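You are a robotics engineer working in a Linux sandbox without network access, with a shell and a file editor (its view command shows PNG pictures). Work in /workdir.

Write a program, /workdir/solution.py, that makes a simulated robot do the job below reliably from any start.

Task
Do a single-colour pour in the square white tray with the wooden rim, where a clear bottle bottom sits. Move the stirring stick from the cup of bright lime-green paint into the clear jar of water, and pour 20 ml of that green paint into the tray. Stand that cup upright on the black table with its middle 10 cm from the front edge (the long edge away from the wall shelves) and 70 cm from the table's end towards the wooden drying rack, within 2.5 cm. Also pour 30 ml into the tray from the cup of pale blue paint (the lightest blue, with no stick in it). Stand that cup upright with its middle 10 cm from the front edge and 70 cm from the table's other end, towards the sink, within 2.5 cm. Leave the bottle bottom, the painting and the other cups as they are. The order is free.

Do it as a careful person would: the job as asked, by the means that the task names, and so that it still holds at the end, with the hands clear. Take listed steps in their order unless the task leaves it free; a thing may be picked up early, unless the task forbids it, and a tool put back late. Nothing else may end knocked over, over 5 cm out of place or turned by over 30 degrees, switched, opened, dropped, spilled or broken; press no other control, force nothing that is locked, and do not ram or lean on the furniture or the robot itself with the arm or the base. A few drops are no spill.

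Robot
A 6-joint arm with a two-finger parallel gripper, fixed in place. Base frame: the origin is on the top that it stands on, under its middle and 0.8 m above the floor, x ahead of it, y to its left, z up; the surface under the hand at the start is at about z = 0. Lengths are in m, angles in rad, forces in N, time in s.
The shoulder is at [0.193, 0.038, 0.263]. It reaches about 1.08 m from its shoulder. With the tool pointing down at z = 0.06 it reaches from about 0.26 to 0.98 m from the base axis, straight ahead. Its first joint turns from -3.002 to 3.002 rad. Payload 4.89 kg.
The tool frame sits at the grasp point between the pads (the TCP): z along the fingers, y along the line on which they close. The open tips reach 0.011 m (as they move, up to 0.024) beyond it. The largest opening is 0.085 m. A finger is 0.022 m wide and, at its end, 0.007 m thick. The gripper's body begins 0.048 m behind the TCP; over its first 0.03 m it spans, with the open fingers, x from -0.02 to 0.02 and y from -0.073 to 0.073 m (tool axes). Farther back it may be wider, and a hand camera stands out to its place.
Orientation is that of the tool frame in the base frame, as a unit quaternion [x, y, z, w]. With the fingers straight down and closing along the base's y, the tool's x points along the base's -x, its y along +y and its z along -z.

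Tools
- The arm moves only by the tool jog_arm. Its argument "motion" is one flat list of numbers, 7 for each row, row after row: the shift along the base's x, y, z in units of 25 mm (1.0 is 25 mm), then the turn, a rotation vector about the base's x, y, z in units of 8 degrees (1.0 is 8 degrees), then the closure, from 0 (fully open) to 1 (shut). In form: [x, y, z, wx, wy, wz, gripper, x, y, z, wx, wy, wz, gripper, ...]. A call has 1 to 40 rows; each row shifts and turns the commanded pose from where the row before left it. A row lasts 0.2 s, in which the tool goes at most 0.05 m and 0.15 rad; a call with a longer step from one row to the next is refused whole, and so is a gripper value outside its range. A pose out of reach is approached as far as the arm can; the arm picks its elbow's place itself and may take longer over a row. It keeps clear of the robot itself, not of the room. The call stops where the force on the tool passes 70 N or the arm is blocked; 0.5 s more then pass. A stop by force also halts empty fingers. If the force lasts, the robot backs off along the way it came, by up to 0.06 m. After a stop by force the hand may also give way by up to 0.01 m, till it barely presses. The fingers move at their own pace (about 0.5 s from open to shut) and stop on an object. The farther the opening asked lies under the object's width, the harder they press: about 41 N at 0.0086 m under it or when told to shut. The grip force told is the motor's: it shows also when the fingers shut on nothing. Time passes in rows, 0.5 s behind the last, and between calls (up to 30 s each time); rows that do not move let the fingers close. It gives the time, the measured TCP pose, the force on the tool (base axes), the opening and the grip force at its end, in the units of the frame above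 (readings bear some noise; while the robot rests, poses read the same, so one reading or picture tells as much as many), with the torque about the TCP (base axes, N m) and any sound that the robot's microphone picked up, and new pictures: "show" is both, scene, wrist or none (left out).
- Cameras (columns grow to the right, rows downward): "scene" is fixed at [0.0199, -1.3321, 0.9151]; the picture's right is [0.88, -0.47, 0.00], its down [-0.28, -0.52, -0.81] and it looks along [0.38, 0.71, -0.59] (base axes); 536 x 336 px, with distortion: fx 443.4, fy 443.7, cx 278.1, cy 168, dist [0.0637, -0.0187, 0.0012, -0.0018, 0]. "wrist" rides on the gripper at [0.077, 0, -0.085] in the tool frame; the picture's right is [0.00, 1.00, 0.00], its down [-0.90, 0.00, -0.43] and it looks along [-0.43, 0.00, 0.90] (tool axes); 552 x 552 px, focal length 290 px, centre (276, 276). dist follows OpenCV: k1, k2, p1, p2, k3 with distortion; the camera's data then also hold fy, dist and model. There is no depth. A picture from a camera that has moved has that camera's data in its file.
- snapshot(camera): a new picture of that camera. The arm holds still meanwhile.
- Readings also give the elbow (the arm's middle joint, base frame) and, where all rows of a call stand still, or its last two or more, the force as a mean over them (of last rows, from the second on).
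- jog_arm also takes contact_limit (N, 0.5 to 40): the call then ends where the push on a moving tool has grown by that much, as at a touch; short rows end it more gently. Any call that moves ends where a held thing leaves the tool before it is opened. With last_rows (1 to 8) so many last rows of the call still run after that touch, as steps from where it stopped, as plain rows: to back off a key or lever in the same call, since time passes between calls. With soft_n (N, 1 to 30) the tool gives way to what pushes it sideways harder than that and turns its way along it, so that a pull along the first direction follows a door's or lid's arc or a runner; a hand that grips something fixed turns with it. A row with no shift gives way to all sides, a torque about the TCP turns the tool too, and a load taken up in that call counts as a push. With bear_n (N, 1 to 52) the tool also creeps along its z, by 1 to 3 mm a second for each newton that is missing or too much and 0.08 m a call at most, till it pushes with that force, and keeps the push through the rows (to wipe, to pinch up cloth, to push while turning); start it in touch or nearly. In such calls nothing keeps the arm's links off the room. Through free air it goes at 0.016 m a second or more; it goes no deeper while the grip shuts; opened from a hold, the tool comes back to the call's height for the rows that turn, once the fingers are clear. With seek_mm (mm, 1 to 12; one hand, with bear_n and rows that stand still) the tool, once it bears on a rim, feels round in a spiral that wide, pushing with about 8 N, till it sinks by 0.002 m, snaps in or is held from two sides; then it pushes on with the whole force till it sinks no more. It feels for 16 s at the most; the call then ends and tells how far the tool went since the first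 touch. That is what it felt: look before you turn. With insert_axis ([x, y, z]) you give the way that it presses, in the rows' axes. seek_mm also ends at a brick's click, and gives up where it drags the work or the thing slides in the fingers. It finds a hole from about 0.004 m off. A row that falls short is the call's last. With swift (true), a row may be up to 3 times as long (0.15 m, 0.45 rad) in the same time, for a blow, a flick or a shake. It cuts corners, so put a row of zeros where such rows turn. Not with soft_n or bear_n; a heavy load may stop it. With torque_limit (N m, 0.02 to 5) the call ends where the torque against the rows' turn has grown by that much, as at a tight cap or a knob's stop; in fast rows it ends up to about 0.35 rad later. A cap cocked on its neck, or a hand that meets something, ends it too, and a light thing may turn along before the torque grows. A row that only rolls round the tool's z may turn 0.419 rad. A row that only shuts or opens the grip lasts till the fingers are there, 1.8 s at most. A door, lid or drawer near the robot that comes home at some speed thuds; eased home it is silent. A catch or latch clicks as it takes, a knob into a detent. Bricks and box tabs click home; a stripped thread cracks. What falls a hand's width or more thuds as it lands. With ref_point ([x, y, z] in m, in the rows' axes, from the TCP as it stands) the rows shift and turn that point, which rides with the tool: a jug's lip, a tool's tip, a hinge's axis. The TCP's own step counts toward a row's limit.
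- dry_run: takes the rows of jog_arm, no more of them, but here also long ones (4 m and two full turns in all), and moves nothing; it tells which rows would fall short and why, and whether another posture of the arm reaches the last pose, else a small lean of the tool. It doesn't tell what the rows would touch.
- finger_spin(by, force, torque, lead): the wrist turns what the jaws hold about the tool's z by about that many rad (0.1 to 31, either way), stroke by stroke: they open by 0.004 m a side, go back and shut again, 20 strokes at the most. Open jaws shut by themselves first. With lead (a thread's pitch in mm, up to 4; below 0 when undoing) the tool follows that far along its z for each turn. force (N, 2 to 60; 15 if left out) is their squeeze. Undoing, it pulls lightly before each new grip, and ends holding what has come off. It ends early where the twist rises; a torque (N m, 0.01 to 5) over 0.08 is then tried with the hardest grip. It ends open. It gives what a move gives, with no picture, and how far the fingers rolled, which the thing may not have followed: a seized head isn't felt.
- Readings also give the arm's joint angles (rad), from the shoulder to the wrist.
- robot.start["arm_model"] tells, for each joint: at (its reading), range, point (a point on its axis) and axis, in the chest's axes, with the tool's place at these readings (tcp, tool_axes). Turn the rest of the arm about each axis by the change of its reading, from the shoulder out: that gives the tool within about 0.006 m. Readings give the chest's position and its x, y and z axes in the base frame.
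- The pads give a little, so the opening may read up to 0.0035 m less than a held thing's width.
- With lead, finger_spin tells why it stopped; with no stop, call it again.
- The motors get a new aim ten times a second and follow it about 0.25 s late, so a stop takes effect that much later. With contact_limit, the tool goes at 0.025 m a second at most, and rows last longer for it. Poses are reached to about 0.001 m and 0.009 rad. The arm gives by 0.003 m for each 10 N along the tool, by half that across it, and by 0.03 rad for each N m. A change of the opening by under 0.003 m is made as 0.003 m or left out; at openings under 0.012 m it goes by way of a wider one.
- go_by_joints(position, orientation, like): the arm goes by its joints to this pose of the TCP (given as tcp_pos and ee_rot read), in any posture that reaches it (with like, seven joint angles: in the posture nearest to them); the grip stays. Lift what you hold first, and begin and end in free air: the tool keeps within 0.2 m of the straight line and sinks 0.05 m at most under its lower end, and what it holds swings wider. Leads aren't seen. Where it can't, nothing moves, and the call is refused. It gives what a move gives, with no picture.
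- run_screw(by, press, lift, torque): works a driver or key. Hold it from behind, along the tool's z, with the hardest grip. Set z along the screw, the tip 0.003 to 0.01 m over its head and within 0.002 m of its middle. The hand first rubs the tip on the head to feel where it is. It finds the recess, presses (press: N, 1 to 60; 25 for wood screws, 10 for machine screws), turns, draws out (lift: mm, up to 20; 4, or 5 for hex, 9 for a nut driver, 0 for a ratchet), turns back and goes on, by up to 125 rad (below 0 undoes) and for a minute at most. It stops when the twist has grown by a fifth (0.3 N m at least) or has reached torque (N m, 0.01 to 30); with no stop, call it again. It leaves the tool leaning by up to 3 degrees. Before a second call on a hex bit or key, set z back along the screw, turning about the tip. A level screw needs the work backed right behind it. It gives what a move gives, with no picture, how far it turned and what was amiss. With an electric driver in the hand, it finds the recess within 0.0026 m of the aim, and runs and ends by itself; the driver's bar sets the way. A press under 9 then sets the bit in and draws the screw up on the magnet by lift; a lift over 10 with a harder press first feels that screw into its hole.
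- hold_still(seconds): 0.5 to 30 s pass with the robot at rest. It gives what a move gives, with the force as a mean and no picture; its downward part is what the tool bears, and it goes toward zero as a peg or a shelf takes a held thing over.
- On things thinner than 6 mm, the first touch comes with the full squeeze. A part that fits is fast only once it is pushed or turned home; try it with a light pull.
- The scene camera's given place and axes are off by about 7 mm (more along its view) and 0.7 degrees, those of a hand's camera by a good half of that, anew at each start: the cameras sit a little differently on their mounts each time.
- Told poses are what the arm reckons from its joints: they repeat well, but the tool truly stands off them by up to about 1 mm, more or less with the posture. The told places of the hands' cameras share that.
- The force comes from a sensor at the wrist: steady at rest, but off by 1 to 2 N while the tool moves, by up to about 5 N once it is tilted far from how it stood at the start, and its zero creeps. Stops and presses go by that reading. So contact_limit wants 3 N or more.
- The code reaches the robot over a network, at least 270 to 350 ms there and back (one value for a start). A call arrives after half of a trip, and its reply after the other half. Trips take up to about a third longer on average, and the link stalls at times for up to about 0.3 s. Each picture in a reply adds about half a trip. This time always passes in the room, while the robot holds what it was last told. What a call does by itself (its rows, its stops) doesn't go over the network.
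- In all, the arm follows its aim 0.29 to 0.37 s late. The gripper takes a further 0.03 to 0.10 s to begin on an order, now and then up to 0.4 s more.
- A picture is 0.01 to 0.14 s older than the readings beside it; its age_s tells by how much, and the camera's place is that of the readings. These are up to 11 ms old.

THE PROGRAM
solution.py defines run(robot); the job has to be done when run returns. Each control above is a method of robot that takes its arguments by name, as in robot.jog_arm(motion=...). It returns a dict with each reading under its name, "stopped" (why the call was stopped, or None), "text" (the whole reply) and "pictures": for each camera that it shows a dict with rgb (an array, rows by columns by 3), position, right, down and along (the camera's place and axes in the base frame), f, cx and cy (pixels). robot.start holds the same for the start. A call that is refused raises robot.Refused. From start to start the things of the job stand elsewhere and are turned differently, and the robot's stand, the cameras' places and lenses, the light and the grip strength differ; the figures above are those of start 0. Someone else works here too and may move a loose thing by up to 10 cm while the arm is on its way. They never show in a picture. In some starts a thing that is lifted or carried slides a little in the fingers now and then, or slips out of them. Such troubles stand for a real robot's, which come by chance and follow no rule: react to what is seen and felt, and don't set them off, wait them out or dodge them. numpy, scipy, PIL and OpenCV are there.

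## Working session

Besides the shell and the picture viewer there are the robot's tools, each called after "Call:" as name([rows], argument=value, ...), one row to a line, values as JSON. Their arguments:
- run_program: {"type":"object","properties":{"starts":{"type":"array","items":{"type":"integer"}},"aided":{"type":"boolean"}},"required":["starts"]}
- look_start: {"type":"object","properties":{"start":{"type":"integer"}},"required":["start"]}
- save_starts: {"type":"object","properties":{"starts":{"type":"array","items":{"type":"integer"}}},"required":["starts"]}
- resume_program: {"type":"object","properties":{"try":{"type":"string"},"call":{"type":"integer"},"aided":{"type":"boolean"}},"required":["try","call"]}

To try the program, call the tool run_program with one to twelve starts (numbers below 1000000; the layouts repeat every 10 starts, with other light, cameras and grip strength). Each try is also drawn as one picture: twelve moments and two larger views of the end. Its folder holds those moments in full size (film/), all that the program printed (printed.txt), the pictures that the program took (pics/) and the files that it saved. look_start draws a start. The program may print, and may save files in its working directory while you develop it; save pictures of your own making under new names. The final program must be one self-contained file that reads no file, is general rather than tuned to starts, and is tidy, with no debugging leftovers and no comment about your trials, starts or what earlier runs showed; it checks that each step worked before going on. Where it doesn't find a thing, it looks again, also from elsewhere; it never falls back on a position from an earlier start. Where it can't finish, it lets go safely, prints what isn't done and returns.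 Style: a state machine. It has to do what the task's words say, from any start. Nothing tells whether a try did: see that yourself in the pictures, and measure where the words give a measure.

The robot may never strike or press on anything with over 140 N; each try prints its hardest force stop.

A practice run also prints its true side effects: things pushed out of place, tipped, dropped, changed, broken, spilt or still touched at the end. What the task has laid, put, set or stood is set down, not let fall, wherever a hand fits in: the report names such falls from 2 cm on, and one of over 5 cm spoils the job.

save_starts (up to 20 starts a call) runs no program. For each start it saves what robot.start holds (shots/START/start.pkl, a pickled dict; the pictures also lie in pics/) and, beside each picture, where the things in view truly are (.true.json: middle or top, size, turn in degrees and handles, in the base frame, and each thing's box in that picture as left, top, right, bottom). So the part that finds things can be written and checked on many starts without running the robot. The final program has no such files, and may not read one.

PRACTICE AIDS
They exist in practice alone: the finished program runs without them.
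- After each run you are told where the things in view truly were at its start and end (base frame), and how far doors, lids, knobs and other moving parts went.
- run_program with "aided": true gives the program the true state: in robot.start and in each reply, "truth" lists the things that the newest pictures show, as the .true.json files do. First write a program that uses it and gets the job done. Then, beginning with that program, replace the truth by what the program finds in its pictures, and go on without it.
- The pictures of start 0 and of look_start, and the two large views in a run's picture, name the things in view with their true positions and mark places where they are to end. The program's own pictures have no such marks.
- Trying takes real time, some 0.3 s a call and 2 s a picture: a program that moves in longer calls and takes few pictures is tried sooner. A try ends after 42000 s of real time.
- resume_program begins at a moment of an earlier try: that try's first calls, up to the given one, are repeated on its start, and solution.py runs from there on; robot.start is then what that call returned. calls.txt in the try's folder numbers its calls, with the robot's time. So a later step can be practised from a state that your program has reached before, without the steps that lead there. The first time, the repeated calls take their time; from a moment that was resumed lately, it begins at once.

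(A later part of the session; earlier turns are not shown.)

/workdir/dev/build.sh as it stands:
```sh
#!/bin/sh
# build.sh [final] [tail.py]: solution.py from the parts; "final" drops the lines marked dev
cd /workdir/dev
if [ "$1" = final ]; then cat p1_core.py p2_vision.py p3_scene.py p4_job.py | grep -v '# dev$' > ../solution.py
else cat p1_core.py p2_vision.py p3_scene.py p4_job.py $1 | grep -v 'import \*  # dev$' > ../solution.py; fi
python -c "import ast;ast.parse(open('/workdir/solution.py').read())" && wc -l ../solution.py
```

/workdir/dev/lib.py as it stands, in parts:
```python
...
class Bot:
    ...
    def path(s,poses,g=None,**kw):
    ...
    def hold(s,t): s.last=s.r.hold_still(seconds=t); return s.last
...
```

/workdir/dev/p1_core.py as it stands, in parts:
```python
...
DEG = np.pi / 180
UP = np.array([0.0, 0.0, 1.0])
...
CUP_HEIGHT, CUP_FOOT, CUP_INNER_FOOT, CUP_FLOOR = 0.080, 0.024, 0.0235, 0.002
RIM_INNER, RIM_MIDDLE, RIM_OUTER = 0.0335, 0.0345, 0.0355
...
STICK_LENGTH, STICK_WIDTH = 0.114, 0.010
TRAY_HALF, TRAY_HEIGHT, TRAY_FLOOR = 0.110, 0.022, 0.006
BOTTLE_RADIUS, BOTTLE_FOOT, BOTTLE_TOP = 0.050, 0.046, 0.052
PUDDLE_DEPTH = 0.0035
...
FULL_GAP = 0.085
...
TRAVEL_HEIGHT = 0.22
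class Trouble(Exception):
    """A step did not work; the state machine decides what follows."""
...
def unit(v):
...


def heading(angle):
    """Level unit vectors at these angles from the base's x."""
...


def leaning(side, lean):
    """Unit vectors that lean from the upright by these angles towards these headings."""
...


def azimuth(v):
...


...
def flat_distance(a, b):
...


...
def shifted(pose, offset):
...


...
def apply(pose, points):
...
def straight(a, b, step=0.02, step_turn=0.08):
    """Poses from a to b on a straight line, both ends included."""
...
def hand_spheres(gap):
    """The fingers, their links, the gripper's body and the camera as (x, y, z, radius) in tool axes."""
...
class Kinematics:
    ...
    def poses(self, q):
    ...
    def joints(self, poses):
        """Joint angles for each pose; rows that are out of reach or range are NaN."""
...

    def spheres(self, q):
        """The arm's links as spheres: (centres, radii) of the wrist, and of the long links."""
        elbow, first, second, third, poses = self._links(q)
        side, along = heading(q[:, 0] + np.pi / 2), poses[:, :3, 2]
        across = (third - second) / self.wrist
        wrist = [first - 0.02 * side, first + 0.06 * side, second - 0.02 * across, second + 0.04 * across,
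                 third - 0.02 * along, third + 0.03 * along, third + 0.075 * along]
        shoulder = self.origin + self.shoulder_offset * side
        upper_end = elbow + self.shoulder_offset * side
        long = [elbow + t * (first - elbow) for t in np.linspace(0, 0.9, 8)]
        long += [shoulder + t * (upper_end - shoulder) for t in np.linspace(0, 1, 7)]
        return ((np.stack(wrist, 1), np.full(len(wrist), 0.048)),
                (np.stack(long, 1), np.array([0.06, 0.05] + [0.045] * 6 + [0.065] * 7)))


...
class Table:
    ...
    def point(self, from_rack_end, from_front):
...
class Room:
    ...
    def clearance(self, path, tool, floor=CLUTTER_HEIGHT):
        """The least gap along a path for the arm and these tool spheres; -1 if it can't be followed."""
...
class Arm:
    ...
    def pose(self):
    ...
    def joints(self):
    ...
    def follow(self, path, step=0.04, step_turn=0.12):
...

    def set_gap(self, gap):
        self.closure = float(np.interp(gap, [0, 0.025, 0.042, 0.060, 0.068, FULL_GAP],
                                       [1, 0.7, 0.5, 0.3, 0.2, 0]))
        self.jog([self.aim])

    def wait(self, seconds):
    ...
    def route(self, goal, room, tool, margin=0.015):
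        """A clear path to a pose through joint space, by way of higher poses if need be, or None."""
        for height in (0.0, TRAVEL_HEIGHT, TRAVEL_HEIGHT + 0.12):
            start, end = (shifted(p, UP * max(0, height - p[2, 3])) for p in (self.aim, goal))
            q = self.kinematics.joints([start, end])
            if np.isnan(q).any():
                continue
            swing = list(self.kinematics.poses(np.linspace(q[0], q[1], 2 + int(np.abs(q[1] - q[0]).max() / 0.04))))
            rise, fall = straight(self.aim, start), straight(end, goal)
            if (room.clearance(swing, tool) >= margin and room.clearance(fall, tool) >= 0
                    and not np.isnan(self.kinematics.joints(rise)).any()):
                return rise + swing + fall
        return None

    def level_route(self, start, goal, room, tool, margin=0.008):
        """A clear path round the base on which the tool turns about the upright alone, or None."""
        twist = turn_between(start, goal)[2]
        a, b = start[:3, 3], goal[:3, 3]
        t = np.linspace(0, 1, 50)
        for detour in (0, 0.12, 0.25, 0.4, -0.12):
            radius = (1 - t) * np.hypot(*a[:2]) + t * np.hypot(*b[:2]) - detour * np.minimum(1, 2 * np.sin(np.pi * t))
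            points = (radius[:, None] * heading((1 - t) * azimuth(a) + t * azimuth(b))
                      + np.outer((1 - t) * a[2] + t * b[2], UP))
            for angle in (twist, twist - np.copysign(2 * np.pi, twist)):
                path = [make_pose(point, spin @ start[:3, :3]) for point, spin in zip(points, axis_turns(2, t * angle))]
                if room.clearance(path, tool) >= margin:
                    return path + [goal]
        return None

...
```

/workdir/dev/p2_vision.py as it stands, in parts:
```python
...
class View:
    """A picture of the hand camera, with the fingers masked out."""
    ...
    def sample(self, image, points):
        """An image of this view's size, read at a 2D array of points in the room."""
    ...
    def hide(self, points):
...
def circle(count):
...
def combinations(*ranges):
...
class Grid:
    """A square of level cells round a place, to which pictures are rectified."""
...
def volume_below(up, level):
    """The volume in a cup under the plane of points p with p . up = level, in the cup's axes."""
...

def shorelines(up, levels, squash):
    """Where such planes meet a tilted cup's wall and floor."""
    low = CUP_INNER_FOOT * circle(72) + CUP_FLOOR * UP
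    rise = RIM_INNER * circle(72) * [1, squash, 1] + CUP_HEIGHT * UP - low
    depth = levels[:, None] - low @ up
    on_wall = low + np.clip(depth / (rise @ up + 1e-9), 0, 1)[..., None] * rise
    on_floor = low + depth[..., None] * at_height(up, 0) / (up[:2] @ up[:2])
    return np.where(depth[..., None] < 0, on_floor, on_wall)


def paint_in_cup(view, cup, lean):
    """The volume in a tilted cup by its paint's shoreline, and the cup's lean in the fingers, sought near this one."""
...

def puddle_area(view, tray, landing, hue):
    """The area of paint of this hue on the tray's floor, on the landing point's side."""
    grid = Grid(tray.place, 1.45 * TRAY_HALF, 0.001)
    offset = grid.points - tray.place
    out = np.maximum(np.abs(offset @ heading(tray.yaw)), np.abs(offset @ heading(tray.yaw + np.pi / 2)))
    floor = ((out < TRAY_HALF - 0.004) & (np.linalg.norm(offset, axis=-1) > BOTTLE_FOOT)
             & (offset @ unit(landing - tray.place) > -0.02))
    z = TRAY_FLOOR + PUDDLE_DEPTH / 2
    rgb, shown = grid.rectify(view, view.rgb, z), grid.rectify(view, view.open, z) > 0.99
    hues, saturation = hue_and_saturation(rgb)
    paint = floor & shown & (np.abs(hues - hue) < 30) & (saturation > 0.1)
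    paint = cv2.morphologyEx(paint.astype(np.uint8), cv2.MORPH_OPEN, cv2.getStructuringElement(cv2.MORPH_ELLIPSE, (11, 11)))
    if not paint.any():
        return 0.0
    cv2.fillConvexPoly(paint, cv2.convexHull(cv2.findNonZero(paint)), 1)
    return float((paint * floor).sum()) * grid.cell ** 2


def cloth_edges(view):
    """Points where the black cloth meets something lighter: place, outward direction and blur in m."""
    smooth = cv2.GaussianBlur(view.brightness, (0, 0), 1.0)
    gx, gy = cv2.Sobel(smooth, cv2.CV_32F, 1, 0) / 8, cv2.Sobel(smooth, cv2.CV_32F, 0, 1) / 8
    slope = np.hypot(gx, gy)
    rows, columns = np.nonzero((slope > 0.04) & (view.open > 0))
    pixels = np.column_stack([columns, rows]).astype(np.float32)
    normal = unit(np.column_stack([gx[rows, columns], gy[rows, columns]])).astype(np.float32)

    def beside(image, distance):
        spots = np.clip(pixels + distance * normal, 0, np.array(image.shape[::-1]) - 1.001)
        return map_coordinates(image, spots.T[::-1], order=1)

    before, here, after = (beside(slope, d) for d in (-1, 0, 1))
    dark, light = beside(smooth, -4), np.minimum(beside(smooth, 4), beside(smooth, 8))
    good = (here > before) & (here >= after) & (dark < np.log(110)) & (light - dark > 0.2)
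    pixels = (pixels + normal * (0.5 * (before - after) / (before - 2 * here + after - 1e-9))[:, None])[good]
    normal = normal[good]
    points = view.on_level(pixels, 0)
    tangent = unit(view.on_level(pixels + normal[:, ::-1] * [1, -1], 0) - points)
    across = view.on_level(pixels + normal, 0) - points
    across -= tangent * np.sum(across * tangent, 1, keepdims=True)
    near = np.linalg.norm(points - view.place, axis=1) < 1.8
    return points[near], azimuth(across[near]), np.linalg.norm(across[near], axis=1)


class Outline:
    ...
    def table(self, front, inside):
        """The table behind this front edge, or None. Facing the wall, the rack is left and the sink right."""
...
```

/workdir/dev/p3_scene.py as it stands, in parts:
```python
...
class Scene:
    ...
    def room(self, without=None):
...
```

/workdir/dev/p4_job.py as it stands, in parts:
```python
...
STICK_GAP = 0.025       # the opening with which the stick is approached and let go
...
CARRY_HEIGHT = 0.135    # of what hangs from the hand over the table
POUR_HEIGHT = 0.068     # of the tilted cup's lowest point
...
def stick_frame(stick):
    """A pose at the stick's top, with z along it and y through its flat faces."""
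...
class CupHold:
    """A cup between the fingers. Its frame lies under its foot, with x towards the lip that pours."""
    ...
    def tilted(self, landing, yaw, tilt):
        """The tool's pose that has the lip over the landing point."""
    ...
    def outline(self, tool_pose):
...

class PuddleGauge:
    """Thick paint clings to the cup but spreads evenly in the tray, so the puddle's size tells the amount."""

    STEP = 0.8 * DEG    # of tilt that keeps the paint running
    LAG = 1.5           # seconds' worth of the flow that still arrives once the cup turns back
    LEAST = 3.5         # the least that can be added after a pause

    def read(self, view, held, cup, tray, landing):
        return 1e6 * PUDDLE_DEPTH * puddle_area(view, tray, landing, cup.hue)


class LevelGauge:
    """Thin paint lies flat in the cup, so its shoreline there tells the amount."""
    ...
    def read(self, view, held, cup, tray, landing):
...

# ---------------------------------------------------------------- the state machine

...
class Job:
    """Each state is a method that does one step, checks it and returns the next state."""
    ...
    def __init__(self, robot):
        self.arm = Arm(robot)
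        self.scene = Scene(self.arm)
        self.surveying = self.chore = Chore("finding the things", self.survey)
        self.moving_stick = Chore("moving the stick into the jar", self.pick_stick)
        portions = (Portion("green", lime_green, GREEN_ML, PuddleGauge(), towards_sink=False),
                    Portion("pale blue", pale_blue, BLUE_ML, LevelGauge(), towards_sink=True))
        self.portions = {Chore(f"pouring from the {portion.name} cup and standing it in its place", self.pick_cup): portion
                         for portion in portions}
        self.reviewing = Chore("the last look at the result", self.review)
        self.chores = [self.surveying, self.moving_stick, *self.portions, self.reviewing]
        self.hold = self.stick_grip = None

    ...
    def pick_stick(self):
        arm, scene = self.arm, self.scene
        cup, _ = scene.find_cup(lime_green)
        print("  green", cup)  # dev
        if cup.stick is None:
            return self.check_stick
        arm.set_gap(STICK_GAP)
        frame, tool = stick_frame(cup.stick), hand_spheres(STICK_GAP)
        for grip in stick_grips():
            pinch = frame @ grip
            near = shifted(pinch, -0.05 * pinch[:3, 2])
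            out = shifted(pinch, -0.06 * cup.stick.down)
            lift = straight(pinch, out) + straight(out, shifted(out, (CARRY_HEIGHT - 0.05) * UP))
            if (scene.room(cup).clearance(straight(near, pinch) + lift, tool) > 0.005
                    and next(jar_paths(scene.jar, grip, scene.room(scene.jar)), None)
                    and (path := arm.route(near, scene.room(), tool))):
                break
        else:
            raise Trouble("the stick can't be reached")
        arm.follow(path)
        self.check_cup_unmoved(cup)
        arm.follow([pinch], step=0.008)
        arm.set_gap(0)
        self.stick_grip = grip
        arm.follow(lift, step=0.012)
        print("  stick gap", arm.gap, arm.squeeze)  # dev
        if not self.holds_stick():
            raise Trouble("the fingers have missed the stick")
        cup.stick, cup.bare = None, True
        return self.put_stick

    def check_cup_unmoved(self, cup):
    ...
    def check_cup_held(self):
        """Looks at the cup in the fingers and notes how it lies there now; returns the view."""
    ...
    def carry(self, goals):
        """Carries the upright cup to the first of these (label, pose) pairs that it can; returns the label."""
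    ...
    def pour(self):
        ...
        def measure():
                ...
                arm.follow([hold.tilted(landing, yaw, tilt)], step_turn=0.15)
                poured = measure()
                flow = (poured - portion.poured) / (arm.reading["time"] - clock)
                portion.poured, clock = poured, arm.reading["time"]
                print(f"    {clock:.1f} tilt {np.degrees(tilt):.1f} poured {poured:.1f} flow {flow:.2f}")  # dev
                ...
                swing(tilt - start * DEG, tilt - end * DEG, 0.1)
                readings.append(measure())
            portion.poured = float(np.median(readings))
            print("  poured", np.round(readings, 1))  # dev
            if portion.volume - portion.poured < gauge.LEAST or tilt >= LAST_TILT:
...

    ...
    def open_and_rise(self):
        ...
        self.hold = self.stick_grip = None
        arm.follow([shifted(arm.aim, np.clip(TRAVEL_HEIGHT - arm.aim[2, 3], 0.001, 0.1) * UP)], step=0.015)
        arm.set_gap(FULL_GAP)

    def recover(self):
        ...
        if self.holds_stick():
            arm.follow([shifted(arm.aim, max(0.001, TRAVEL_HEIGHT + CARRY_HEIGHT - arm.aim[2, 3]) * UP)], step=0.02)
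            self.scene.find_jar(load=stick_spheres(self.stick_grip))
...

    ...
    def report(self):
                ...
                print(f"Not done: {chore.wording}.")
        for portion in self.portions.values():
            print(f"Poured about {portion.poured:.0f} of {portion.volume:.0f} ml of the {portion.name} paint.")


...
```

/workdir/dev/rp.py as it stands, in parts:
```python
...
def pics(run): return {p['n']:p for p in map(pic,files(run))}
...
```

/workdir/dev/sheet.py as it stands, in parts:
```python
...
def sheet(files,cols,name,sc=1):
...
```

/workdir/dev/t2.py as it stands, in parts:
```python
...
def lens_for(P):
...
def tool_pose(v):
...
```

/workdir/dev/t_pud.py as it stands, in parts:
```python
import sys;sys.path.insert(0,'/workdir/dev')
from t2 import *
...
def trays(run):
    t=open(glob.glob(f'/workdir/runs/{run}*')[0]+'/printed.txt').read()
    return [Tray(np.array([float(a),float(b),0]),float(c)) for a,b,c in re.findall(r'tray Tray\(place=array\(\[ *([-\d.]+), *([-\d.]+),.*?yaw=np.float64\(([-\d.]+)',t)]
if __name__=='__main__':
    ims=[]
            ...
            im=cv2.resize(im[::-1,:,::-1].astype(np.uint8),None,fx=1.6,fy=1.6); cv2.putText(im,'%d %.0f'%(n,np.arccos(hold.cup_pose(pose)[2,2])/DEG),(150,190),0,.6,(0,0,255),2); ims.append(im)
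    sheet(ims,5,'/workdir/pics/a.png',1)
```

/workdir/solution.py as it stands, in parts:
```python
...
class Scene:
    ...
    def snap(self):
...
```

```bash
cd /workdir; python - <<'EOF'
p='dev/p1_core.py'; s=open(p).read()
s=s.replace('''        for height in (0.0, TRAVEL_HEIGHT, TRAVEL_HEIGHT + 0.12):
            start, end = (shifted(p, UP * max(0, height - p[2, 3])) for p in (self.aim, goal))
''','''        here = self.aim
        if not self.kinematics.reaches(here):
            here = self.kinematics.poses(np.clip(self.joints, self.kinematics.low + 0.02, self.kinematics.high - 0.02))[0]
        for height in (0.0, TRAVEL_HEIGHT, TRAVEL_HEIGHT + 0.12):
            start, end = (shifted(p, UP * max(0, height - p[2, 3])) for p in (here, goal))
''')
s=s.replace('''            rise, fall = straight(self.aim, start), straight(end, goal)
            if (room.clearance(swing, tool) >= margin and room.clearance(fall, tool) >= 0
                    and not np.isnan(self.kinematics.joints(rise)).any()):
''','''            rise, fall = straight(here, start), straight(end, goal)
            if room.clearance(swing, tool) >= margin and room.clearance(fall, tool) >= 0 and self.kinematics.reaches(rise):
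''')
s=s.replace('''    def spheres(self, q):
        """The arm's links''','''    def reaches(self, poses):
        return not np.isnan(self.joints(poses)).any()

    def spheres(self, q):
        """The arm's links''')
s=s.replace('''    def set_gap(self, gap):''','''    def rise(self, height):
        """Goes up till the TCP is this high, drawing in towards the base where the reach requires it."""
        way, inward = max(0.0, height - self.aim[2, 3]), -heading(azimuth(self.aim[:3, 3]))
        goals = [shifted(self.aim, way * (UP + share * inward)) for share in (0, 0.25, 0.5, 1)]
        self.follow([next(filter(self.kinematics.reaches, goals), goals[-1])], step=0.015)

    def set_gap(self, gap):''')
s=s.replace("if room.clearance(path, tool) >= margin:\n                    return path + [goal]","if room.clearance(path[2:], tool) >= margin:\n                    return path + [goal]")
s=s.replace('TRAY_HALF, TRAY_HEIGHT, TRAY_FLOOR = 0.110, 0.022, 0.006','TRAY_HALF, TRAY_INNER_HALF, TRAY_HEIGHT, TRAY_FLOOR = 0.110, 0.100, 0.022, 0.006')
open(p,'w').write(s)

p='dev/p4_job.py'; s=open(p).read()
s=s.replace('''        arm.set_gap(STICK_GAP)
        frame, tool = stick_frame(cup.stick), hand_spheres(STICK_GAP)''','''        frame, tool = stick_frame(cup.stick), hand_spheres(STICK_GAP)''')
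s=s.replace("near = shifted(pinch, -0.05 * pinch[:3, 2])","near = shifted(pinch, -0.06 * pinch[:3, 2])")
s=s.replace("and (path := arm.route(near, scene.room(), tool))):","and (path := arm.route(near, scene.room(), hand_spheres(FULL_GAP)))):")
s=s.replace('''        self.check_cup_unmoved(cup)
        arm.follow([pinch], step=0.008)''','''        self.check_cup_unmoved(cup)
        arm.set_gap(STICK_GAP)
        arm.follow([pinch], step=0.008)''')
s=s.replace("arm.follow([shifted(arm.aim, np.clip(TRAVEL_HEIGHT - arm.aim[2, 3], 0.001, 0.1) * UP)], step=0.015)","arm.rise(min(TRAVEL_HEIGHT, arm.aim[2, 3] + 0.1))")
s=s.replace("arm.follow([shifted(arm.aim, max(0.001, TRAVEL_HEIGHT + CARRY_HEIGHT - arm.aim[2, 3]) * UP)], step=0.02)","arm.rise(CARRY_HEIGHT + STICK_LENGTH + 0.03)")
open(p,'w').write(s)

p='dev/p2_vision.py'; s=open(p).read()
a=s.index('def puddle_area'); b=s.index('def cloth_edges')
s=s[:a]+'''def tint(rgb):
    """A colour without its brightness."""
    logs = np.log(rgb + 25.0)
    return logs - logs.mean(-1, keepdims=True)


def puddle(view, tray, landing, hue):
    """The puddle of this hue round the landing point: its area, and its radius where nothing holds it back.

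    It is taken for a disc cut off by the walls and the bottle bottom, which fills in what glare or a wall hides.
    """
    grid, to_tray = Grid(np.zeros(3), TRAY_INNER_HALF, 0.00125), np.linalg.inv(tray.frame)
    cells, landing = grid.points + (TRAY_FLOOR + PUDDLE_DEPTH / 2) * UP, apply(to_tray, landing)
    floor = (np.linalg.norm(grid.points, axis=-1) > BOTTLE_FOOT) & (grid.points @ unit(landing) > -0.04)
    sight = apply(to_tray, view.place) - cells
    at_rim = cells + sight * (TRAY_HEIGHT - cells[..., 2:]) / sight[..., 2:]
    rgb = view.sample(cv2.GaussianBlur(view.rgb, (0, 0), 0.8), apply(tray.frame, cells))
    shown = (floor & (view.sample(view.open, apply(tray.frame, cells)) > 0.99)
             & (np.abs(at_rim[..., :2]).max(-1) < TRAY_INNER_HALF - 0.002)
             & (np.abs(cells[..., :2]).max(-1) < TRAY_INNER_HALF - 0.003))
    colour = unit(tint(cv2.cvtColor(np.float32([[[hue, 0.5, 200]]]), cv2.COLOR_HSV2RGB)[0, 0]))
    bare = shown & (grid.points @ unit(landing) < 0.01)
    if bare.sum() < 100:
        return None
    strength = tint(rgb) @ colour
    strength -= np.percentile(strength[bare], 40)
    least = max(0.035, 0.3 * np.percentile(strength[shown], 98))
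    glare = (rgb.min(-1) > 244) & (strength < least)
    votes = (np.where(strength > least, 1.0, -1.0) * (shown & ~glare) - 0.02)[floor]
    best = (0, 0.0, 0.0)
    for offset in np.column_stack(combinations(*[np.arange(-0.021, 0.022, 0.003)] * 2)):
        rings = (np.linalg.norm(cells[floor][:, :2] - landing[:2] - offset, axis=1) / 0.0005).astype(int)
        score = np.cumsum(np.bincount(rings, votes))
        if score.max() > best[0]:
            inside = rings <= score.argmax()
            count = np.sum(inside & (votes > -0.5)) + np.sum(~inside & (votes > 0) & (rings < score.argmax() + 20))
            best = (score.max(), count * grid.cell ** 2, score.argmax() * 0.0005, offset)
    DBG.update(strength=strength, votes=votes, floor=floor, rgb=rgb, best=best, landing=landing, least=least)  # dev
    return best[1:3]


DBG = {}  # dev
'''+s[b:]
open(p,'w').write(s)
EOF
cat > dev/t_pud2.py <<'EOF'
import sys;sys.path.insert(0,'/workdir/dev')
from t_pud import *
def landings(run):
    t=open(glob.glob(f'/workdir/runs/{run}*')[0]+'/printed.txt').read()
    return [np.array([float(a),float(b),0]) for a,b in re.findall(r'  pour \[ *([-\d.]+) +([-\d.]+)',t)]
def draw(label):
    d=DBG; v=np.zeros(d['floor'].shape); v[d['floor']]=d['votes']
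    im=cv2.resize(d['rgb'][...,::-1].astype(np.uint8),None,fx=2.3,fy=2.3)
    for m,col in (((v>0),(0,0,255)),((v<0)&(v>-.5),(255,0,255))):
        cs,_=cv2.findContours(cv2.resize(m.astype(np.uint8),None,fx=2.3,fy=2.3,interpolation=0),cv2.RETR_LIST,cv2.CHAIN_APPROX_NONE); cv2.drawContours(im,cs,-1,col,1)
    if len(d['best'])>3:
        c=(d['landing'][:2]+d['best'][3]+.1)/.00125*2.3; cv2.circle(im,(int(c[0]),int(c[1])),int(d['best'][2]/.00125*2.3),(0,0,0),1)
    im=im[::-1].copy(); cv2.putText(im,label,(110,190),0,.6,(0,0,255),2); return im
if __name__=='__main__':
    ims=[]
    for run,k,ns in eval(sys.argv[1]):
        P=pics(run); lens=lens_for(P); tray=trays(run)[k]; L=landings(run)[k]
        for n in ns:
            v=View(P[n],lens,.062); pose=tool_pose(v); hold=CupHold(50*DEG); v.hide(hold.outline(pose)); t=time.time()
            r=puddle(v,tray,L,(103,198)[k]); print(run,n,r and '%.1f cm2 r %.1f least %.3f'%(r[0]*1e4,r[1]*1e3,DBG['least']),'%.2f s'%(time.time()-t))
            if r: ims.append(draw('%d %.0fcm2 r%.0f'%(n,r[0]*1e4,r[1]*1e3)))
    sheet(ims,5,'/workdir/pics/a.png',1)
EOF
python dev/t_pud2.py "[('016_start2',0,[121,138,147,149,155]),('016_start2',1,[254,264,270,279,298]),('016_start1',1,[209,215,226,238,254])]"
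```

```text
016_start2 121 0.5 cm2 r 4.0 least 0.035 0.18 s
016_start2 138 40.0 cm2 r 36.0 least 0.347 0.18 s
016_start2 147 51.1 cm2 r 41.5 least 0.352 0.18 s
016_start2 149 54.1 cm2 r 43.0 least 0.356 0.17 s
016_start2 155 62.0 cm2 r 51.0 least 0.404 0.18 s
016_start2 254 0.0 cm2 r 0.0 least 0.035 0.18 s
016_start2 264 49.8 cm2 r 40.0 least 0.081 0.18 s
016_start2 270 67.4 cm2 r 50.5 least 0.087 0.18 s
016_start2 279 69.3 cm2 r 56.0 least 0.087 0.18 s
016_start2 298 85.8 cm2 r 69.5 least 0.088 0.18 s
016_start1 209 4.4 cm2 r 11.5 least 0.035 0.16 s
016_start1 215 29.0 cm2 r 30.0 least 0.046 0.17 s
016_start1 226 35.8 cm2 r 38.0 least 0.067 0.18 s
016_start1 238 41.9 cm2 r 37.5 least 0.076 0.16 s
016_start1 254 39.2 cm2 r 38.0 least 0.061 0.17 s
```

View /workdir/pics/a.png

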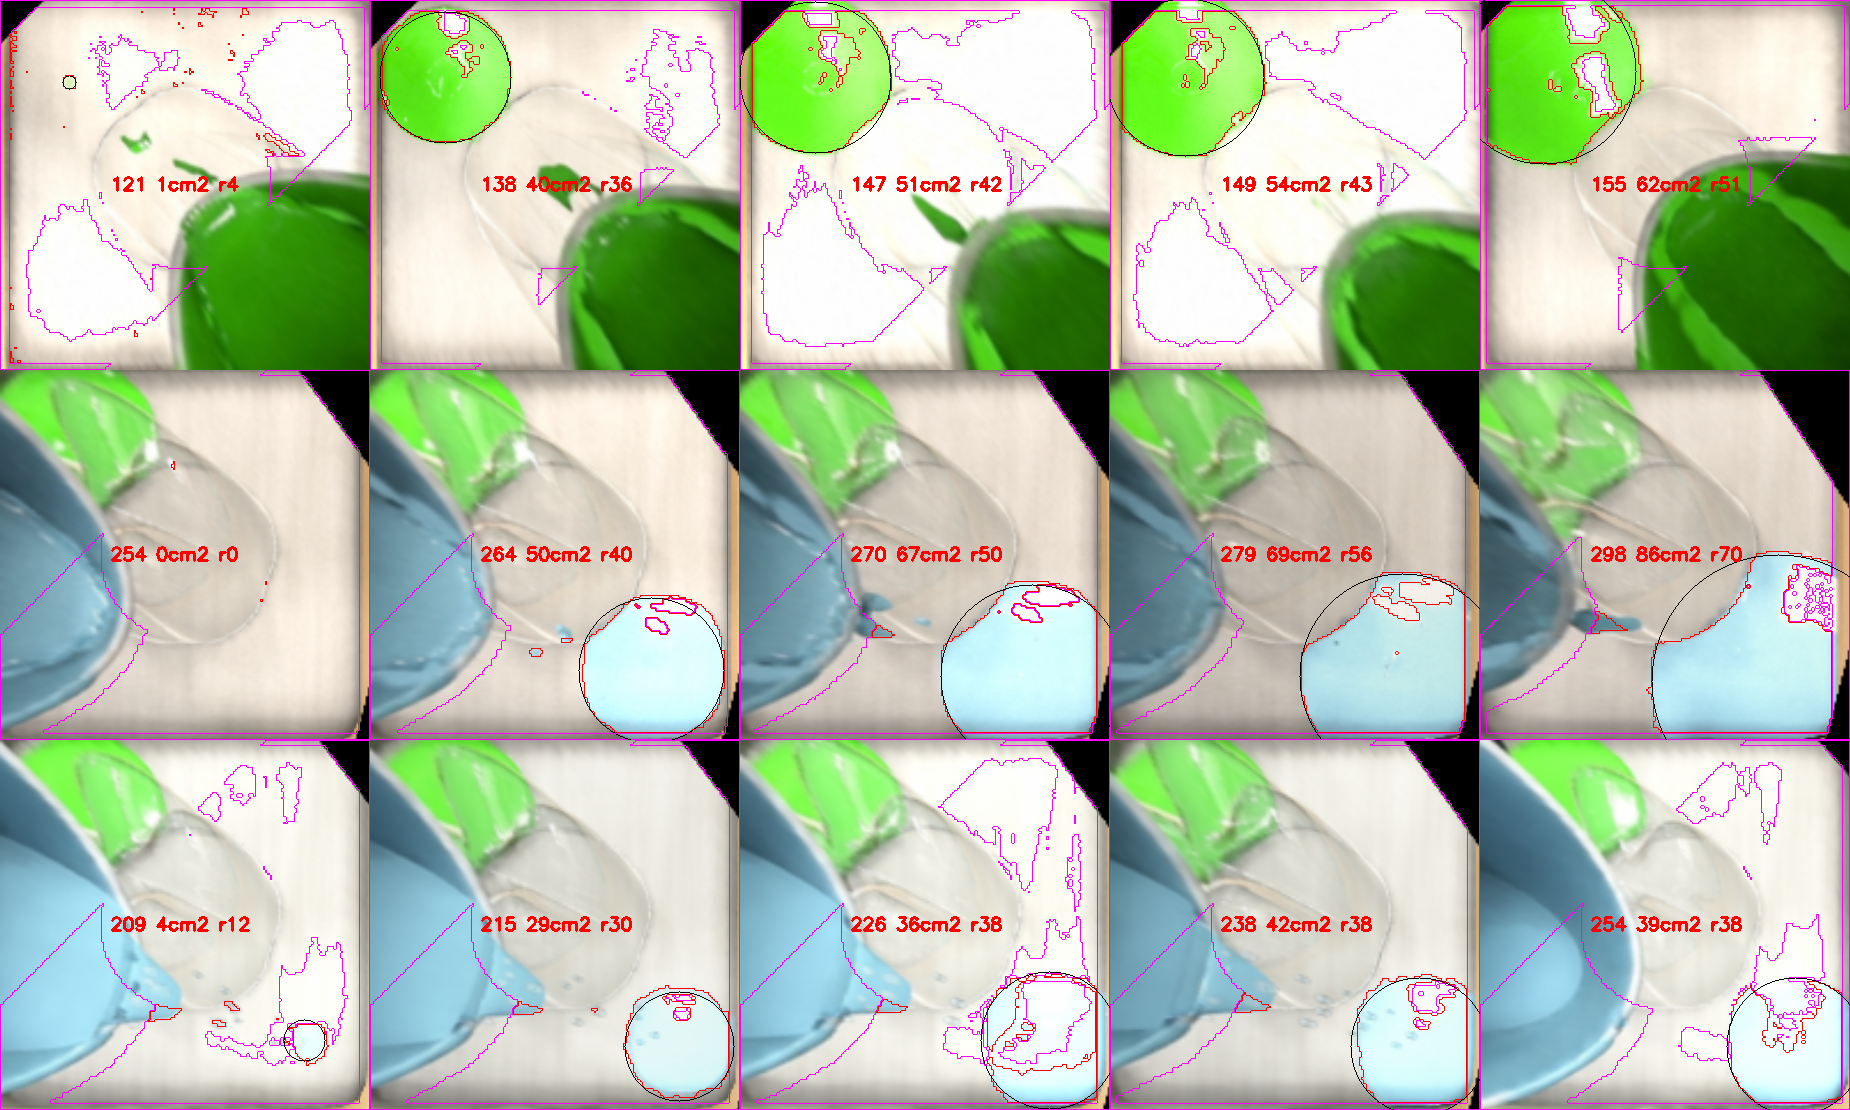

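```bash
cd /workdir; python - <<'EOF'
p='dev/p2_vision.py'; s=open(p).read()
a=s.index('def puddle('); b=s.index('DBG = {}')
s=s[:a]+'''def puddle_area(view, tray, landing, hue):
    """The area of the puddle of this hue round the landing point.

    It is taken for a disc cut off by the walls and the bottle bottom, which fills in what glare or a wall hides.
    """
    grid, to_tray = Grid(np.zeros(3), TRAY_INNER_HALF, 0.00125), np.linalg.inv(tray.frame)
    cells, landing = grid.points + (TRAY_FLOOR + PUDDLE_DEPTH / 2) * UP, apply(to_tray, landing)
    radius, ahead = np.linalg.norm(grid.points, axis=-1), grid.points @ unit(landing)
    floor = (radius > BOTTLE_FOOT) & (ahead > -0.04)
    sight = apply(to_tray, view.place) - cells
    at_rim = cells + sight * (TRAY_HEIGHT - cells[..., 2:]) / sight[..., 2:]
    rgb = view.sample(cv2.GaussianBlur(view.rgb, (0, 0), 0.8), apply(tray.frame, cells))
    shown = (floor & (view.sample(view.open, apply(tray.frame, cells)) > 0.99) & (radius > BOTTLE_FOOT + 0.004)
             & (np.maximum(np.abs(at_rim), np.abs(cells))[..., :2].max(-1) < TRAY_INNER_HALF - 0.003))
    bare = shown & (ahead < 0.01)
    if bare.sum() < 100:
        raise Trouble("the tray's floor does not show")
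    strength = tint(rgb) @ unit(tint(cv2.cvtColor(np.float32([[[hue, 0.5, 200]]]), cv2.COLOR_HSV2RGB)[0, 0]))
    strength -= np.percentile(strength[bare], 40)
    paint = strength > max(0.04, 0.2 * np.percentile(strength[shown], 98))
    glare = rgb.min(-1) > min(244, np.percentile(rgb.min(-1)[bare], 90) + 10)
    votes = (shown * np.select([paint, glare], [1.0, 0.0], -1.0) - 0.02)[floor]
    best, count = 0, 0
    for offset in np.column_stack(combinations(*[np.arange(-0.021, 0.022, 0.003)] * 2)):
        rings = (np.linalg.norm(cells[floor][:, :2] - landing[:2] - offset, axis=1) / 0.00025).astype(int)
        score = np.cumsum(np.bincount(rings, votes))
        if score.max() > best:
            best, count = score.max(), np.sum(rings <= score.argmax())
            DBG.update(best=(best, count, score.argmax() * 0.00025, offset))  # dev
    DBG.update(strength=strength, votes=votes, floor=floor, rgb=rgb, landing=landing, **({} if count else dict(best=(0, 0, 0))))  # dev
    return count * grid.cell ** 2


'''+s[b:]
s=s.replace('''def shorelines(''','''def capacity(tilt):
    """The volume that reaches the lip of a cup with this tilt."""
    up = leaning(np.pi, tilt)
    return volume_below(up, up @ [RIM_INNER, 0, CUP_HEIGHT])


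def shorelines(''')
s=s.replace('DBG = {}  # dev\n','DBG = {}  # dev\n# dev\n# dev\n')
open(p,'w').write(s)
p='dev/p1_core.py'; s=open(p).read()
s=s.replace('BOTTLE_RADIUS, BOTTLE_FOOT, BOTTLE_TOP = 0.050, 0.046, 0.052','BOTTLE_RADIUS, BOTTLE_FOOT, BOTTLE_TOP = 0.050, 0.048, 0.052')
open(p,'w').write(s)

p='dev/p4_job.py'; s=open(p).read()
a=s.index('class PuddleGauge'); b=s.index('# ---------------------------------------------------------------- the state machine')
s=s[:a]+'''class Gauge:
    """Tells how much has been poured from one cup.

    Thin paint runs soon after it reaches the lip and lies flat in the cup, so its shoreline there tells the amount.
    Thick paint holds back longer and smears the cup, but spreads evenly in the tray, so its puddle's area does.
    """

    def __init__(self):
        self.thin, self.volumes, self.lean = None, [], np.zeros(3)

    @property
    def STEP(self):
        return (0.6 if self.thin else 0.8) * DEG

    @property
    def LAG(self):
        return 0.5 if self.thin else 1.5

    @property
    def LEAST(self):
        return 2.5 if self.thin else 3.5

    def read(self, view, held, cup, tray, landing):
        area = puddle_area(view, tray, landing, cup.hue)
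        score, volume, lean = paint_in_cup(view, held, self.lean)
        self.lean = np.clip((self.lean + lean) / 2, -4 * DEG, 4 * DEG)
        self.volumes.append(volume)
        full, tilt = np.median(self.volumes[:5]), np.arccos(held.pose[2, 2])
        if self.thin is None and area > 0.0003:
            self.thin = bool(capacity(tilt - 5 * DEG) > 0.8 * full)
            print("  thin", self.thin, full, capacity(tilt - 5 * DEG), np.degrees(tilt))  # dev
        print(f"      area {area * 1e4:.1f} level {volume:.1f} score {score:.2f} lean {np.degrees(lean[:2]).round(1)} rim {held.score:.2f}", end="")  # dev
        return float(full - volume if self.thin else 1e6 * PUDDLE_DEPTH * area)


'''+s[b:]
s=s.replace('PuddleGauge()','Gauge()').replace('LevelGauge()','Gauge()')
s=s.replace('''                readings.append(measure())
''','''                readings.append(measure())
                print()  # dev
''')
s=s.replace('''        for portion in self.portions.values():
            print(f"Poured''','''        print("\\n" * 400)  # dev
        for portion in self.portions.values():
            print(f"Poured''')
open(p,'w').write(s)
EOF
sed -i 's/r=puddle(v,tray,L,(103,198)\[k\]);.*/r=puddle_area(v,tray,L,(103,198)[k]); print(run,n,r*1e4)/; s/if r: ims.append.*/ims.append(draw("%d %.0fcm2"%(n,r*1e4)))/' dev/t_pud2.py
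cat > dev/tail_dump.py <<'EOF'


MODE = "REST"


class Calib(Job):
    def find_tray(self):
        if MODE == "ALL":
            self.portion.measured_out = True
            return self.stand_cup
        return Job.find_tray(self)

    def stand_cup(self):
        p = self.portion
        if p.measured_out and not getattr(p, "dumped", False):
            p.dumped = True
            arm, hold, scene = self.arm, self.hold, self.scene
            self.check_cup_held()
            room, tool = scene.room(p.cup), hold.spheres()
            raised = (CARRY_HEIGHT - POUR_HEIGHT) * UP

            def spots():
                for u in ((1.18, 1.1, 0.7, 0.62) if p.towards_sink else (0.62, 0.7, 1.18, 1.28)):
                    landing = scene.table.point(u, 0.09)
                    if flat_distance(landing, scene.tray.place) < 0.19:
                        continue
                    for yaw in np.arange(0, 360, 15) * DEG:
                        path = [hold.tilted(landing, yaw, t) for t in np.linspace(0, 112 * DEG, 24)]
                        if room.clearance([shifted(path[0], raised), *path], tool) > 0.008:
                            yield (landing, yaw), shifted(path[0], raised)
            landing, yaw = self.carry(spots())
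            sw = lambda a, b, st: arm.follow([hold.tilted(landing, yaw, t * DEG) for t in np.linspace(a, b, 20)], 0.012, st)
            sw(0, 55, 0.08)
            sw(55, 112, 0.015)
            arm.wait(25)
            scene.snap()
            sw(112, 0, 0.08)
            arm.follow([shifted(arm.aim, raised)], step=0.02)
        return Job.stand_cup(self)

    def review(self):
        self.reviewing.done = True
        return self.choose_chore


def run(robot):
    Calib(robot).run()
EOF
python dev/t_pud2.py "[('016_start2',0,[121,138,147,149,155]),('016_start2',1,[254,264,270,279,298]),('016_start1',1,[209,215,226,238,254])]"
dev/build.sh tail_dump.py; sed -i 's/^MODE = "REST"/MODE = "ALL"/' solution.py
```

```text
016_start2 121 0.32812500000000006
016_start2 138 42.359375
016_start2 147 54.0
016_start2 149 58.60937500000001
016_start2 155 66.8125
016_start2 254 0.0
016_start2 264 50.09375
016_start2 270 66.9375
016_start2 279 73.15625
016_start2 298 86.953125
016_start1 209 3.4531250000000004
016_start1 215 29.65625
016_start1 226 46.640625
016_start1 238 43.796875
016_start1 254 42.87500000000001
1800 ../solution.py
```

Call:
run_program(starts=[1,2,9], aided=true)

```text
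start 1: the program ran to its end; ended at 224 s after 84 calls; force stops 0; side effects: none; picture: runs/017_start1/film.png
truly, at the start (base frame, m): green stirring stick middle [0.569, -0.086, 0.053], turned -60.0 degrees; rinse water jar middle [0.453, -0.34, 0.05], turned 50.0 degrees; green paint cup middle [0.563, -0.076, 0.04], turned -45.0 degrees; lipped pouring panel middle [0.552, -0.509, 0.011], turned -45.0 degrees; painting table middle [0.778, -0.283, -0.4], turned -45.0 degrees; pale blue paint cup middle [0.924, -0.451, 0.04], turned -45.0 degrees; painted bottle bottom middle [0.662, 0.003, 0.023], turned -28.0 degrees; wet painting middle [0.747, -0.242, 0.015], turned -43.0 degrees; turquoise stirring stick middle [0.381, 0.017, 0.053], turned 58.0 degrees; turquoise paint cup middle [0.375, 0.007, 0.04], turned -45.0 degrees; navy stirring stick middle [0.326, 0.128, 0.053], turned 105.0 degrees; navy paint cup middle [0.329, 0.117, 0.04], turned -45.0 degrees
truly, at the end (base frame, m): green stirring stick middle [0.454, -0.342, 0.05], turned -92.0 degrees; rinse water jar middle [0.453, -0.34, 0.05], turned 50.0 degrees; green paint cup middle [0.315, -0.391, 0.04], turned 38.0 degrees; lipped pouring panel middle [0.552, -0.509, 0.011], turned -45.0 degrees; painting table middle [0.778, -0.283, -0.4], turned -45.0 degrees; pale blue paint cup middle [0.67, -0.749, 0.04], turned -75.0 degrees; aqua paint cup middle [0.9, -0.623, 0.04], turned -45.0 degrees; spare bottle bottom middle [0.551, -0.508, 0.029], turned -45.0 degrees
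11435857,  0.10457474]), down=array([-0.24057831,  0.38500578, -0.89100652]), score=0.6062464118003845), bare=False)
  cup again [0.6 0.  0. ]
  stick gap 0.002 36.3
[86] put_stick
  held stick 0.002 [ 0.7963  0.004  -0.001   0.1139]
  jar again [-2.00000000e-03  1.11022302e-16  0.00000000e+00]
  stick down True -0.0021121548902580944
[102] check_stick
  stick in jar Stick(top=array([ 0.46179257, -0.3778497 ,  0.09238552]), down=array([-0.10967253,  0.62198384, -0.77531157]), score=0.5436964631080627)
[118] choose_chore
[118] pick_cup
  cup Cup(place=array([ 0.56643324, -0.08092135,  0.        ]), hue=103.60606384277344, saturation=0.995527446269989, whiteness=247.295166015625, stick=None, bare=True)
  yaw -14.896417392763638 [ 0.64278761  0.         -0.76604444]
  cup again [0.4 1.1 0. ]
  grip 0.0628 6.4
  grip 0.062 18.4
  held cup 0.062 18.4 [0.6 0.2 0. ] 0.8
  held cup 0.062 17.8 [0.2 0.2 0. ] 0.79
[147] find_tray
[147] stand_cup
  held cup 0.062 17.8 [ 0.  0. -0.] 0.79
stand_cup: there is no way to carry the cup
[147] recover
[150] stand_cup
  held cup 0.062 17.3 [-0.2 -0.2 -0.4] 0.76
  set down True [-0.1 -0.9 -0.5]
[174] check_cup
  stands [-0.1 -1.9  0. ] [ 0.31462859 -0.39082886  0.        ]
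[174] choose_chore
[174] pick_cup
  cup Cup(place=array([ 0.92373019, -0.45289221,  0.        ]), hue=198.79739379882812, saturation=0.42935916781425476, whiteness=227.945068359375, stick=None, bare=True)
  yaw -22.396417392763578 [ 0.64278761  0.         -0.76604444]
  cup again [0.4 0.9 0. ]
  grip 0.0632 8.2
  grip 0.0624 17.1
  held cup 0.0624 17.1 [0.8 0.4 0.8] 0.65
  held cup 0.0624 17.9 [-0.2  0.  -0.4] 0.63
[204] find_tray
[204] stand_cup
  held cup 0.0624 17.9 [0. 0. 0.] 0.63
stand_cup: there is no way to carry the cup
[204] recover
[207] stand_cup
  held cup 0.0624 17.4 [-0.2  0.2  0.4] 0.64
  set down True [-0.1 -0.1  1.7]
[223] check_cup
  stands [-1.6 -0.6  0. ] [ 0.67140002 -0.7488926   0.        ]
[223] choose_chore
[223] review
[223] choose_chore
[223] report

















































































































































































































































































































































































































Poured about 0 of 20 ml of the green paint.
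Poured about 0 of 30 ml of the pale blue paint.

start 2: the program ran to its end; ended at 209 s after 83 calls; force stops 0; side effects: none; picture: runs/017_start2/film.png
truly, at the start (base frame, m): green stirring stick middle [0.569, -0.086, 0.053], turned -60.0 degrees; rinse water jar middle [0.47, -0.32, 0.05], turned -154.0 degrees; green paint cup middle [0.563, -0.076, 0.04], turned -45.0 degrees; lipped pouring panel middle [0.552, -0.509, 0.011], turned -45.0 degrees; painting table middle [0.778, -0.283, -0.4], turned -45.0 degrees; pale blue paint cup middle [0.924, -0.451, 0.04], turned -45.0 degrees; turquoise stirring stick middle [0.381, 0.017, 0.053], turned 58.0 degrees
truly, at the end (base frame, m): green stirring stick middle [0.474, -0.321, 0.051], turned -114.0 degrees; rinse water jar middle [0.47, -0.32, 0.05], turned -154.0 degrees; green paint cup middle [0.317, -0.392, 0.04], turned -105.0 degrees; lipped pouring panel middle [0.552, -0.509, 0.011], turned -45.0 degrees; painting table middle [0.778, -0.283, -0.4], turned -45.0 degrees; pale blue paint cup middle [0.673, -0.748, 0.04], turned -76.0 degrees; painting spatula middle [0.82, -0.493, 0.01], turned -124.0 degrees; aqua stirring stick middle [0.905, -0.634, 0.053], turned -62.0 degrees; aqua paint cup middle [0.9, -0.623, 0.04], turned -45.0 degrees; spare bottle bottom middle [0.551, -0.508, 0.029], turned -45.0 degrees; blue paint cup middle [0.911, -0.54, 0.04], turned -45.0 degrees; blue stirring stick middle [0.928, -0.533, 0.056], turned 10.0 degrees; teal stirring stick middle [1.006, -0.517, 0.053], turned -32.0 degrees; teal paint cup middle [0.996, -0.51, 0.04], turned -45.0 degrees
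51076, -0.11409605,  0.10071707]), down=array([-0.25751904,  0.44603606, -0.8571673 ]), score=0.48843520879745483), bare=False)
  cup again [ 0.3 -1.1  0. ]
  stick gap 0.0019 28.3
[83] put_stick
  held stick 0.0019 [ 0.8199  0.004  -0.001   0.1139]
  jar again [-0.002 -0.002  0.   ]
  stick down False -0.0038121548902581015
[100] check_stick
  stick in jar Stick(top=array([ 0.48686277, -0.35402337,  0.09940601]), down=array([-0.17956019,  0.51707364, -0.83689485]), score=0.5287338495254517)
[115] choose_chore
[115] pick_cup
  cup Cup(place=array([ 0.56540025, -0.07901862,  0.        ]), hue=102.4595947265625, saturation=0.9918250441551208, whiteness=239.31494140625, stick=None, bare=True)
  yaw -15.043056304887212 [ 0.64278761  0.         -0.76604444]
  cup again [0.4 0.6 0. ]
  grip 0.0631 4.4
  grip 0.0624 17.3
  held cup 0.0624 17.3 [ 0.4 -0.2 -1.6] 0.77
  held cup 0.0616 13.6 [-0.2 -0.   6. ] 0.68
[146] find_tray
[146] stand_cup
  held cup 0.0616 13.6 [0.  0.2 0. ] 0.69
stand_cup: there is no way to carry the cup
[146] recover
[149] stand_cup
  held cup 0.0616 14.1 [-0.6  0.6  0. ] 0.69
  set down True [0.3 0.4 0. ]
[165] check_cup
  stands [0.1 0.1 0. ] [ 0.31725691 -0.3921105   0.        ]
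[165] choose_chore
[165] pick_cup
  cup Cup(place=array([ 0.92422169, -0.45165917,  0.        ]), hue=198.49478149414062, saturation=0.3860877752304077, whiteness=244.86376953125, stick=None, bare=True)
  yaw -22.543056304887255 [ 0.64278761  0.         -0.76604444]
  cup again [-0.2  0.4  0. ]
  grip 0.0636 8.7
  grip 0.0628 18.2
  held cup 0.0628 18.2 [ 0.8 -0.4  0.8] 0.62
  held cup 0.0628 18.0 [-0.2  0.2 -0.4] 0.6
[188] find_tray
[188] stand_cup
  held cup 0.0628 18.0 [ 0.   0.2 -0.4] 0.59
stand_cup: there is no way to carry the cup
[188] recover
[191] stand_cup
  held cup 0.0628 18.1 [0.  0.4 0.4] 0.6
  set down True [ 1.  -0.2  1.2]
[208] check_cup
  stands [-0.6 -0.1  0. ] [ 0.67355922 -0.74787772  0.        ]
[208] choose_chore
[208] review
[208] choose_chore
[208] report

















































































































































































































































































































































































































Poured about 0 of 20 ml of the green paint.
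Poured about 0 of 30 ml of the pale blue paint.

start 9: the program ran to its end; ended at 225 s after 87 calls; force stops 0; side effects: none; picture: runs/017_start9/film.png
truly, at the start (base frame, m): green stirring stick middle [0.937, -0.342, 0.053], turned 165.0 degrees; rinse water jar middle [1.001, -0.171, 0.05], turned 104.0 degrees; green paint cup middle [0.948, -0.345, 0.04], turned -180.0 degrees; lipped pouring panel middle [0.65, -0.03, 0.011], turned -180.0 degrees; painting table middle [0.65, -0.35, -0.4], turned -180.0 degrees; pale blue paint cup middle [0.427, -0.334, 0.04], turned -180.0 degrees; spare bottle bottom middle [0.651, -0.03, 0.029], turned -180.0 degrees; painting spatula middle [0.472, -0.231, 0.01], turned 101.0 degrees; blue stirring stick middle [0.367, -0.279, 0.056], turned -125.0 degrees; aqua stirring stick middle [0.312, -0.191, 0.053], turned 163.0 degrees; blue paint cup middle [0.374, -0.262, 0.04], turned -180.0 degrees; aqua paint cup middle [0.323, -0.195, 0.04], turned 180.0 degrees
truly, at the end (base frame, m): green stirring stick middle [1.0, -0.169, 0.05], turned 114.0 degrees; rinse water jar middle [1.001, -0.171, 0.05], turned 104.0 degrees; green paint cup middle [0.907, 0.053, 0.04], turned -156.0 degrees; lipped pouring panel middle [0.65, -0.03, 0.011], turned -180.0 degrees; painting table middle [0.65, -0.35, -0.4], turned -180.0 degrees; pale blue paint cup middle [0.401, 0.054, 0.04], turned 120.0 degrees; painting spatula middle [0.472, -0.231, 0.01], turned 101.0 degrees; aqua stirring stick middle [0.312, -0.191, 0.053], turned 163.0 degrees; aqua paint cup middle [0.323, -0.195, 0.04], turned 180.0 degrees; spare bottle bottom middle [0.651, -0.03, 0.029], turned -180.0 degrees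; blue paint cup middle [0.374, -0.262, 0.04], turned -180.0 degrees; blue stirring stick middle [0.367, -0.279, 0.056], turned -125.0 degrees; teal stirring stick middle [0.323, -0.345, 0.053], turned -167.0 degrees; teal paint cup middle [0.334, -0.343, 0.04], turned 180.0 degrees
truly, parts that move: torch igniter slides from 0 (shut) to 5 (open) mm: -0 at the start, -0 to -0 on the way, -0 at the end; torch gas knob turns from 0 (shut) to 90 (open) degrees: 0 at the start, 0 to 0 on the way, 0 at the end
ore=0.7175024747848511), bare=False)
  cup again [-0.7  0.5  0. ]
  stick gap 0.002 27.8
[89] put_stick
  held stick 0.002 [ 0.7433  0.004  -0.001   0.1139]
  jar again [-0.006  0.004  0.   ]
  held stick 0.002 [ 0.7001 -0.002  -0.001   0.114 ]
  jar again [1.11022302e-16 1.11022302e-16 0.00000000e+00]
  stick down False -0.004192810772457034
[108] check_stick
  stick in jar Stick(top=array([ 0.97798178, -0.14473561,  0.09923382]), down=array([ 0.37585099, -0.40108467, -0.83538441]), score=0.5655118227005005)
[122] choose_chore
[122] pick_cup
  cup Cup(place=array([ 0.94443799, -0.34356081,  0.        ]), hue=101.72490692138672, saturation=0.9913776516914368, whiteness=238.09423828125, stick=None, bare=True)
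  yaw -149.9754111272901 [ 0.64278761  0.         -0.76604444]
  cup again [-0.8 -0.3  0. ]
  grip 0.0641 11.6
  held cup 0.0641 11.6 [ 1.4  1.6 -2.4] 0.7
  held cup 0.0641 11.3 [-0.2 -0.4  0.4] 0.7
[159] find_tray
[159] stand_cup
  held cup 0.0641 11.3 [ 0.   0.4 -0.8] 0.7
stand_cup: there is no way to carry the cup
[159] recover
[162] stand_cup
  held cup 0.0641 11.7 [-0.2 -0.8  1.2] 0.74
  set down True [ 0.3 -0.  -0.6]
[178] check_cup
  stands [ 0.3 -0.1  0. ] [0.90629729 0.05310457 0.        ]
[178] choose_chore
[178] pick_cup
  cup Cup(place=array([ 0.42830966, -0.33328657,  0.        ]), hue=197.24366760253906, saturation=0.39487382769584656, whiteness=234.495849609375, stick=None, bare=True)
  yaw -14.975411127290105 [ 0.64278761  0.         -0.76604444]
  cup again [-0.8 -1.2  0. ]
  grip 0.0633 5.9
  grip 0.0624 17.9
  held cup 0.0624 17.9 [ 0.   0.2 -0. ] 0.62
  held cup 0.0624 17.5 [-0.2 -0.2  0.4] 0.59
[206] find_tray
[206] stand_cup
  held cup 0.0624 17.5 [0.2 0.4 1.2] 0.59
stand_cup: there is no way to carry the cup
[206] recover
[208] stand_cup
  held cup 0.0624 17.6 [ 0.4 -0.2 -1.6] 0.6
  set down True [0.2 0.2 1.2]
[224] check_cup
  stands [0.8 0.6 0. ] [0.40050848 0.05332163 0.        ]
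[224] choose_chore
[224] review
[224] choose_chore
[224] report

















































































































































































































































































































































































































Poured about 0 of 20 ml of the green paint.
Poured about 0 of 30 ml of the pale blue paint.
```

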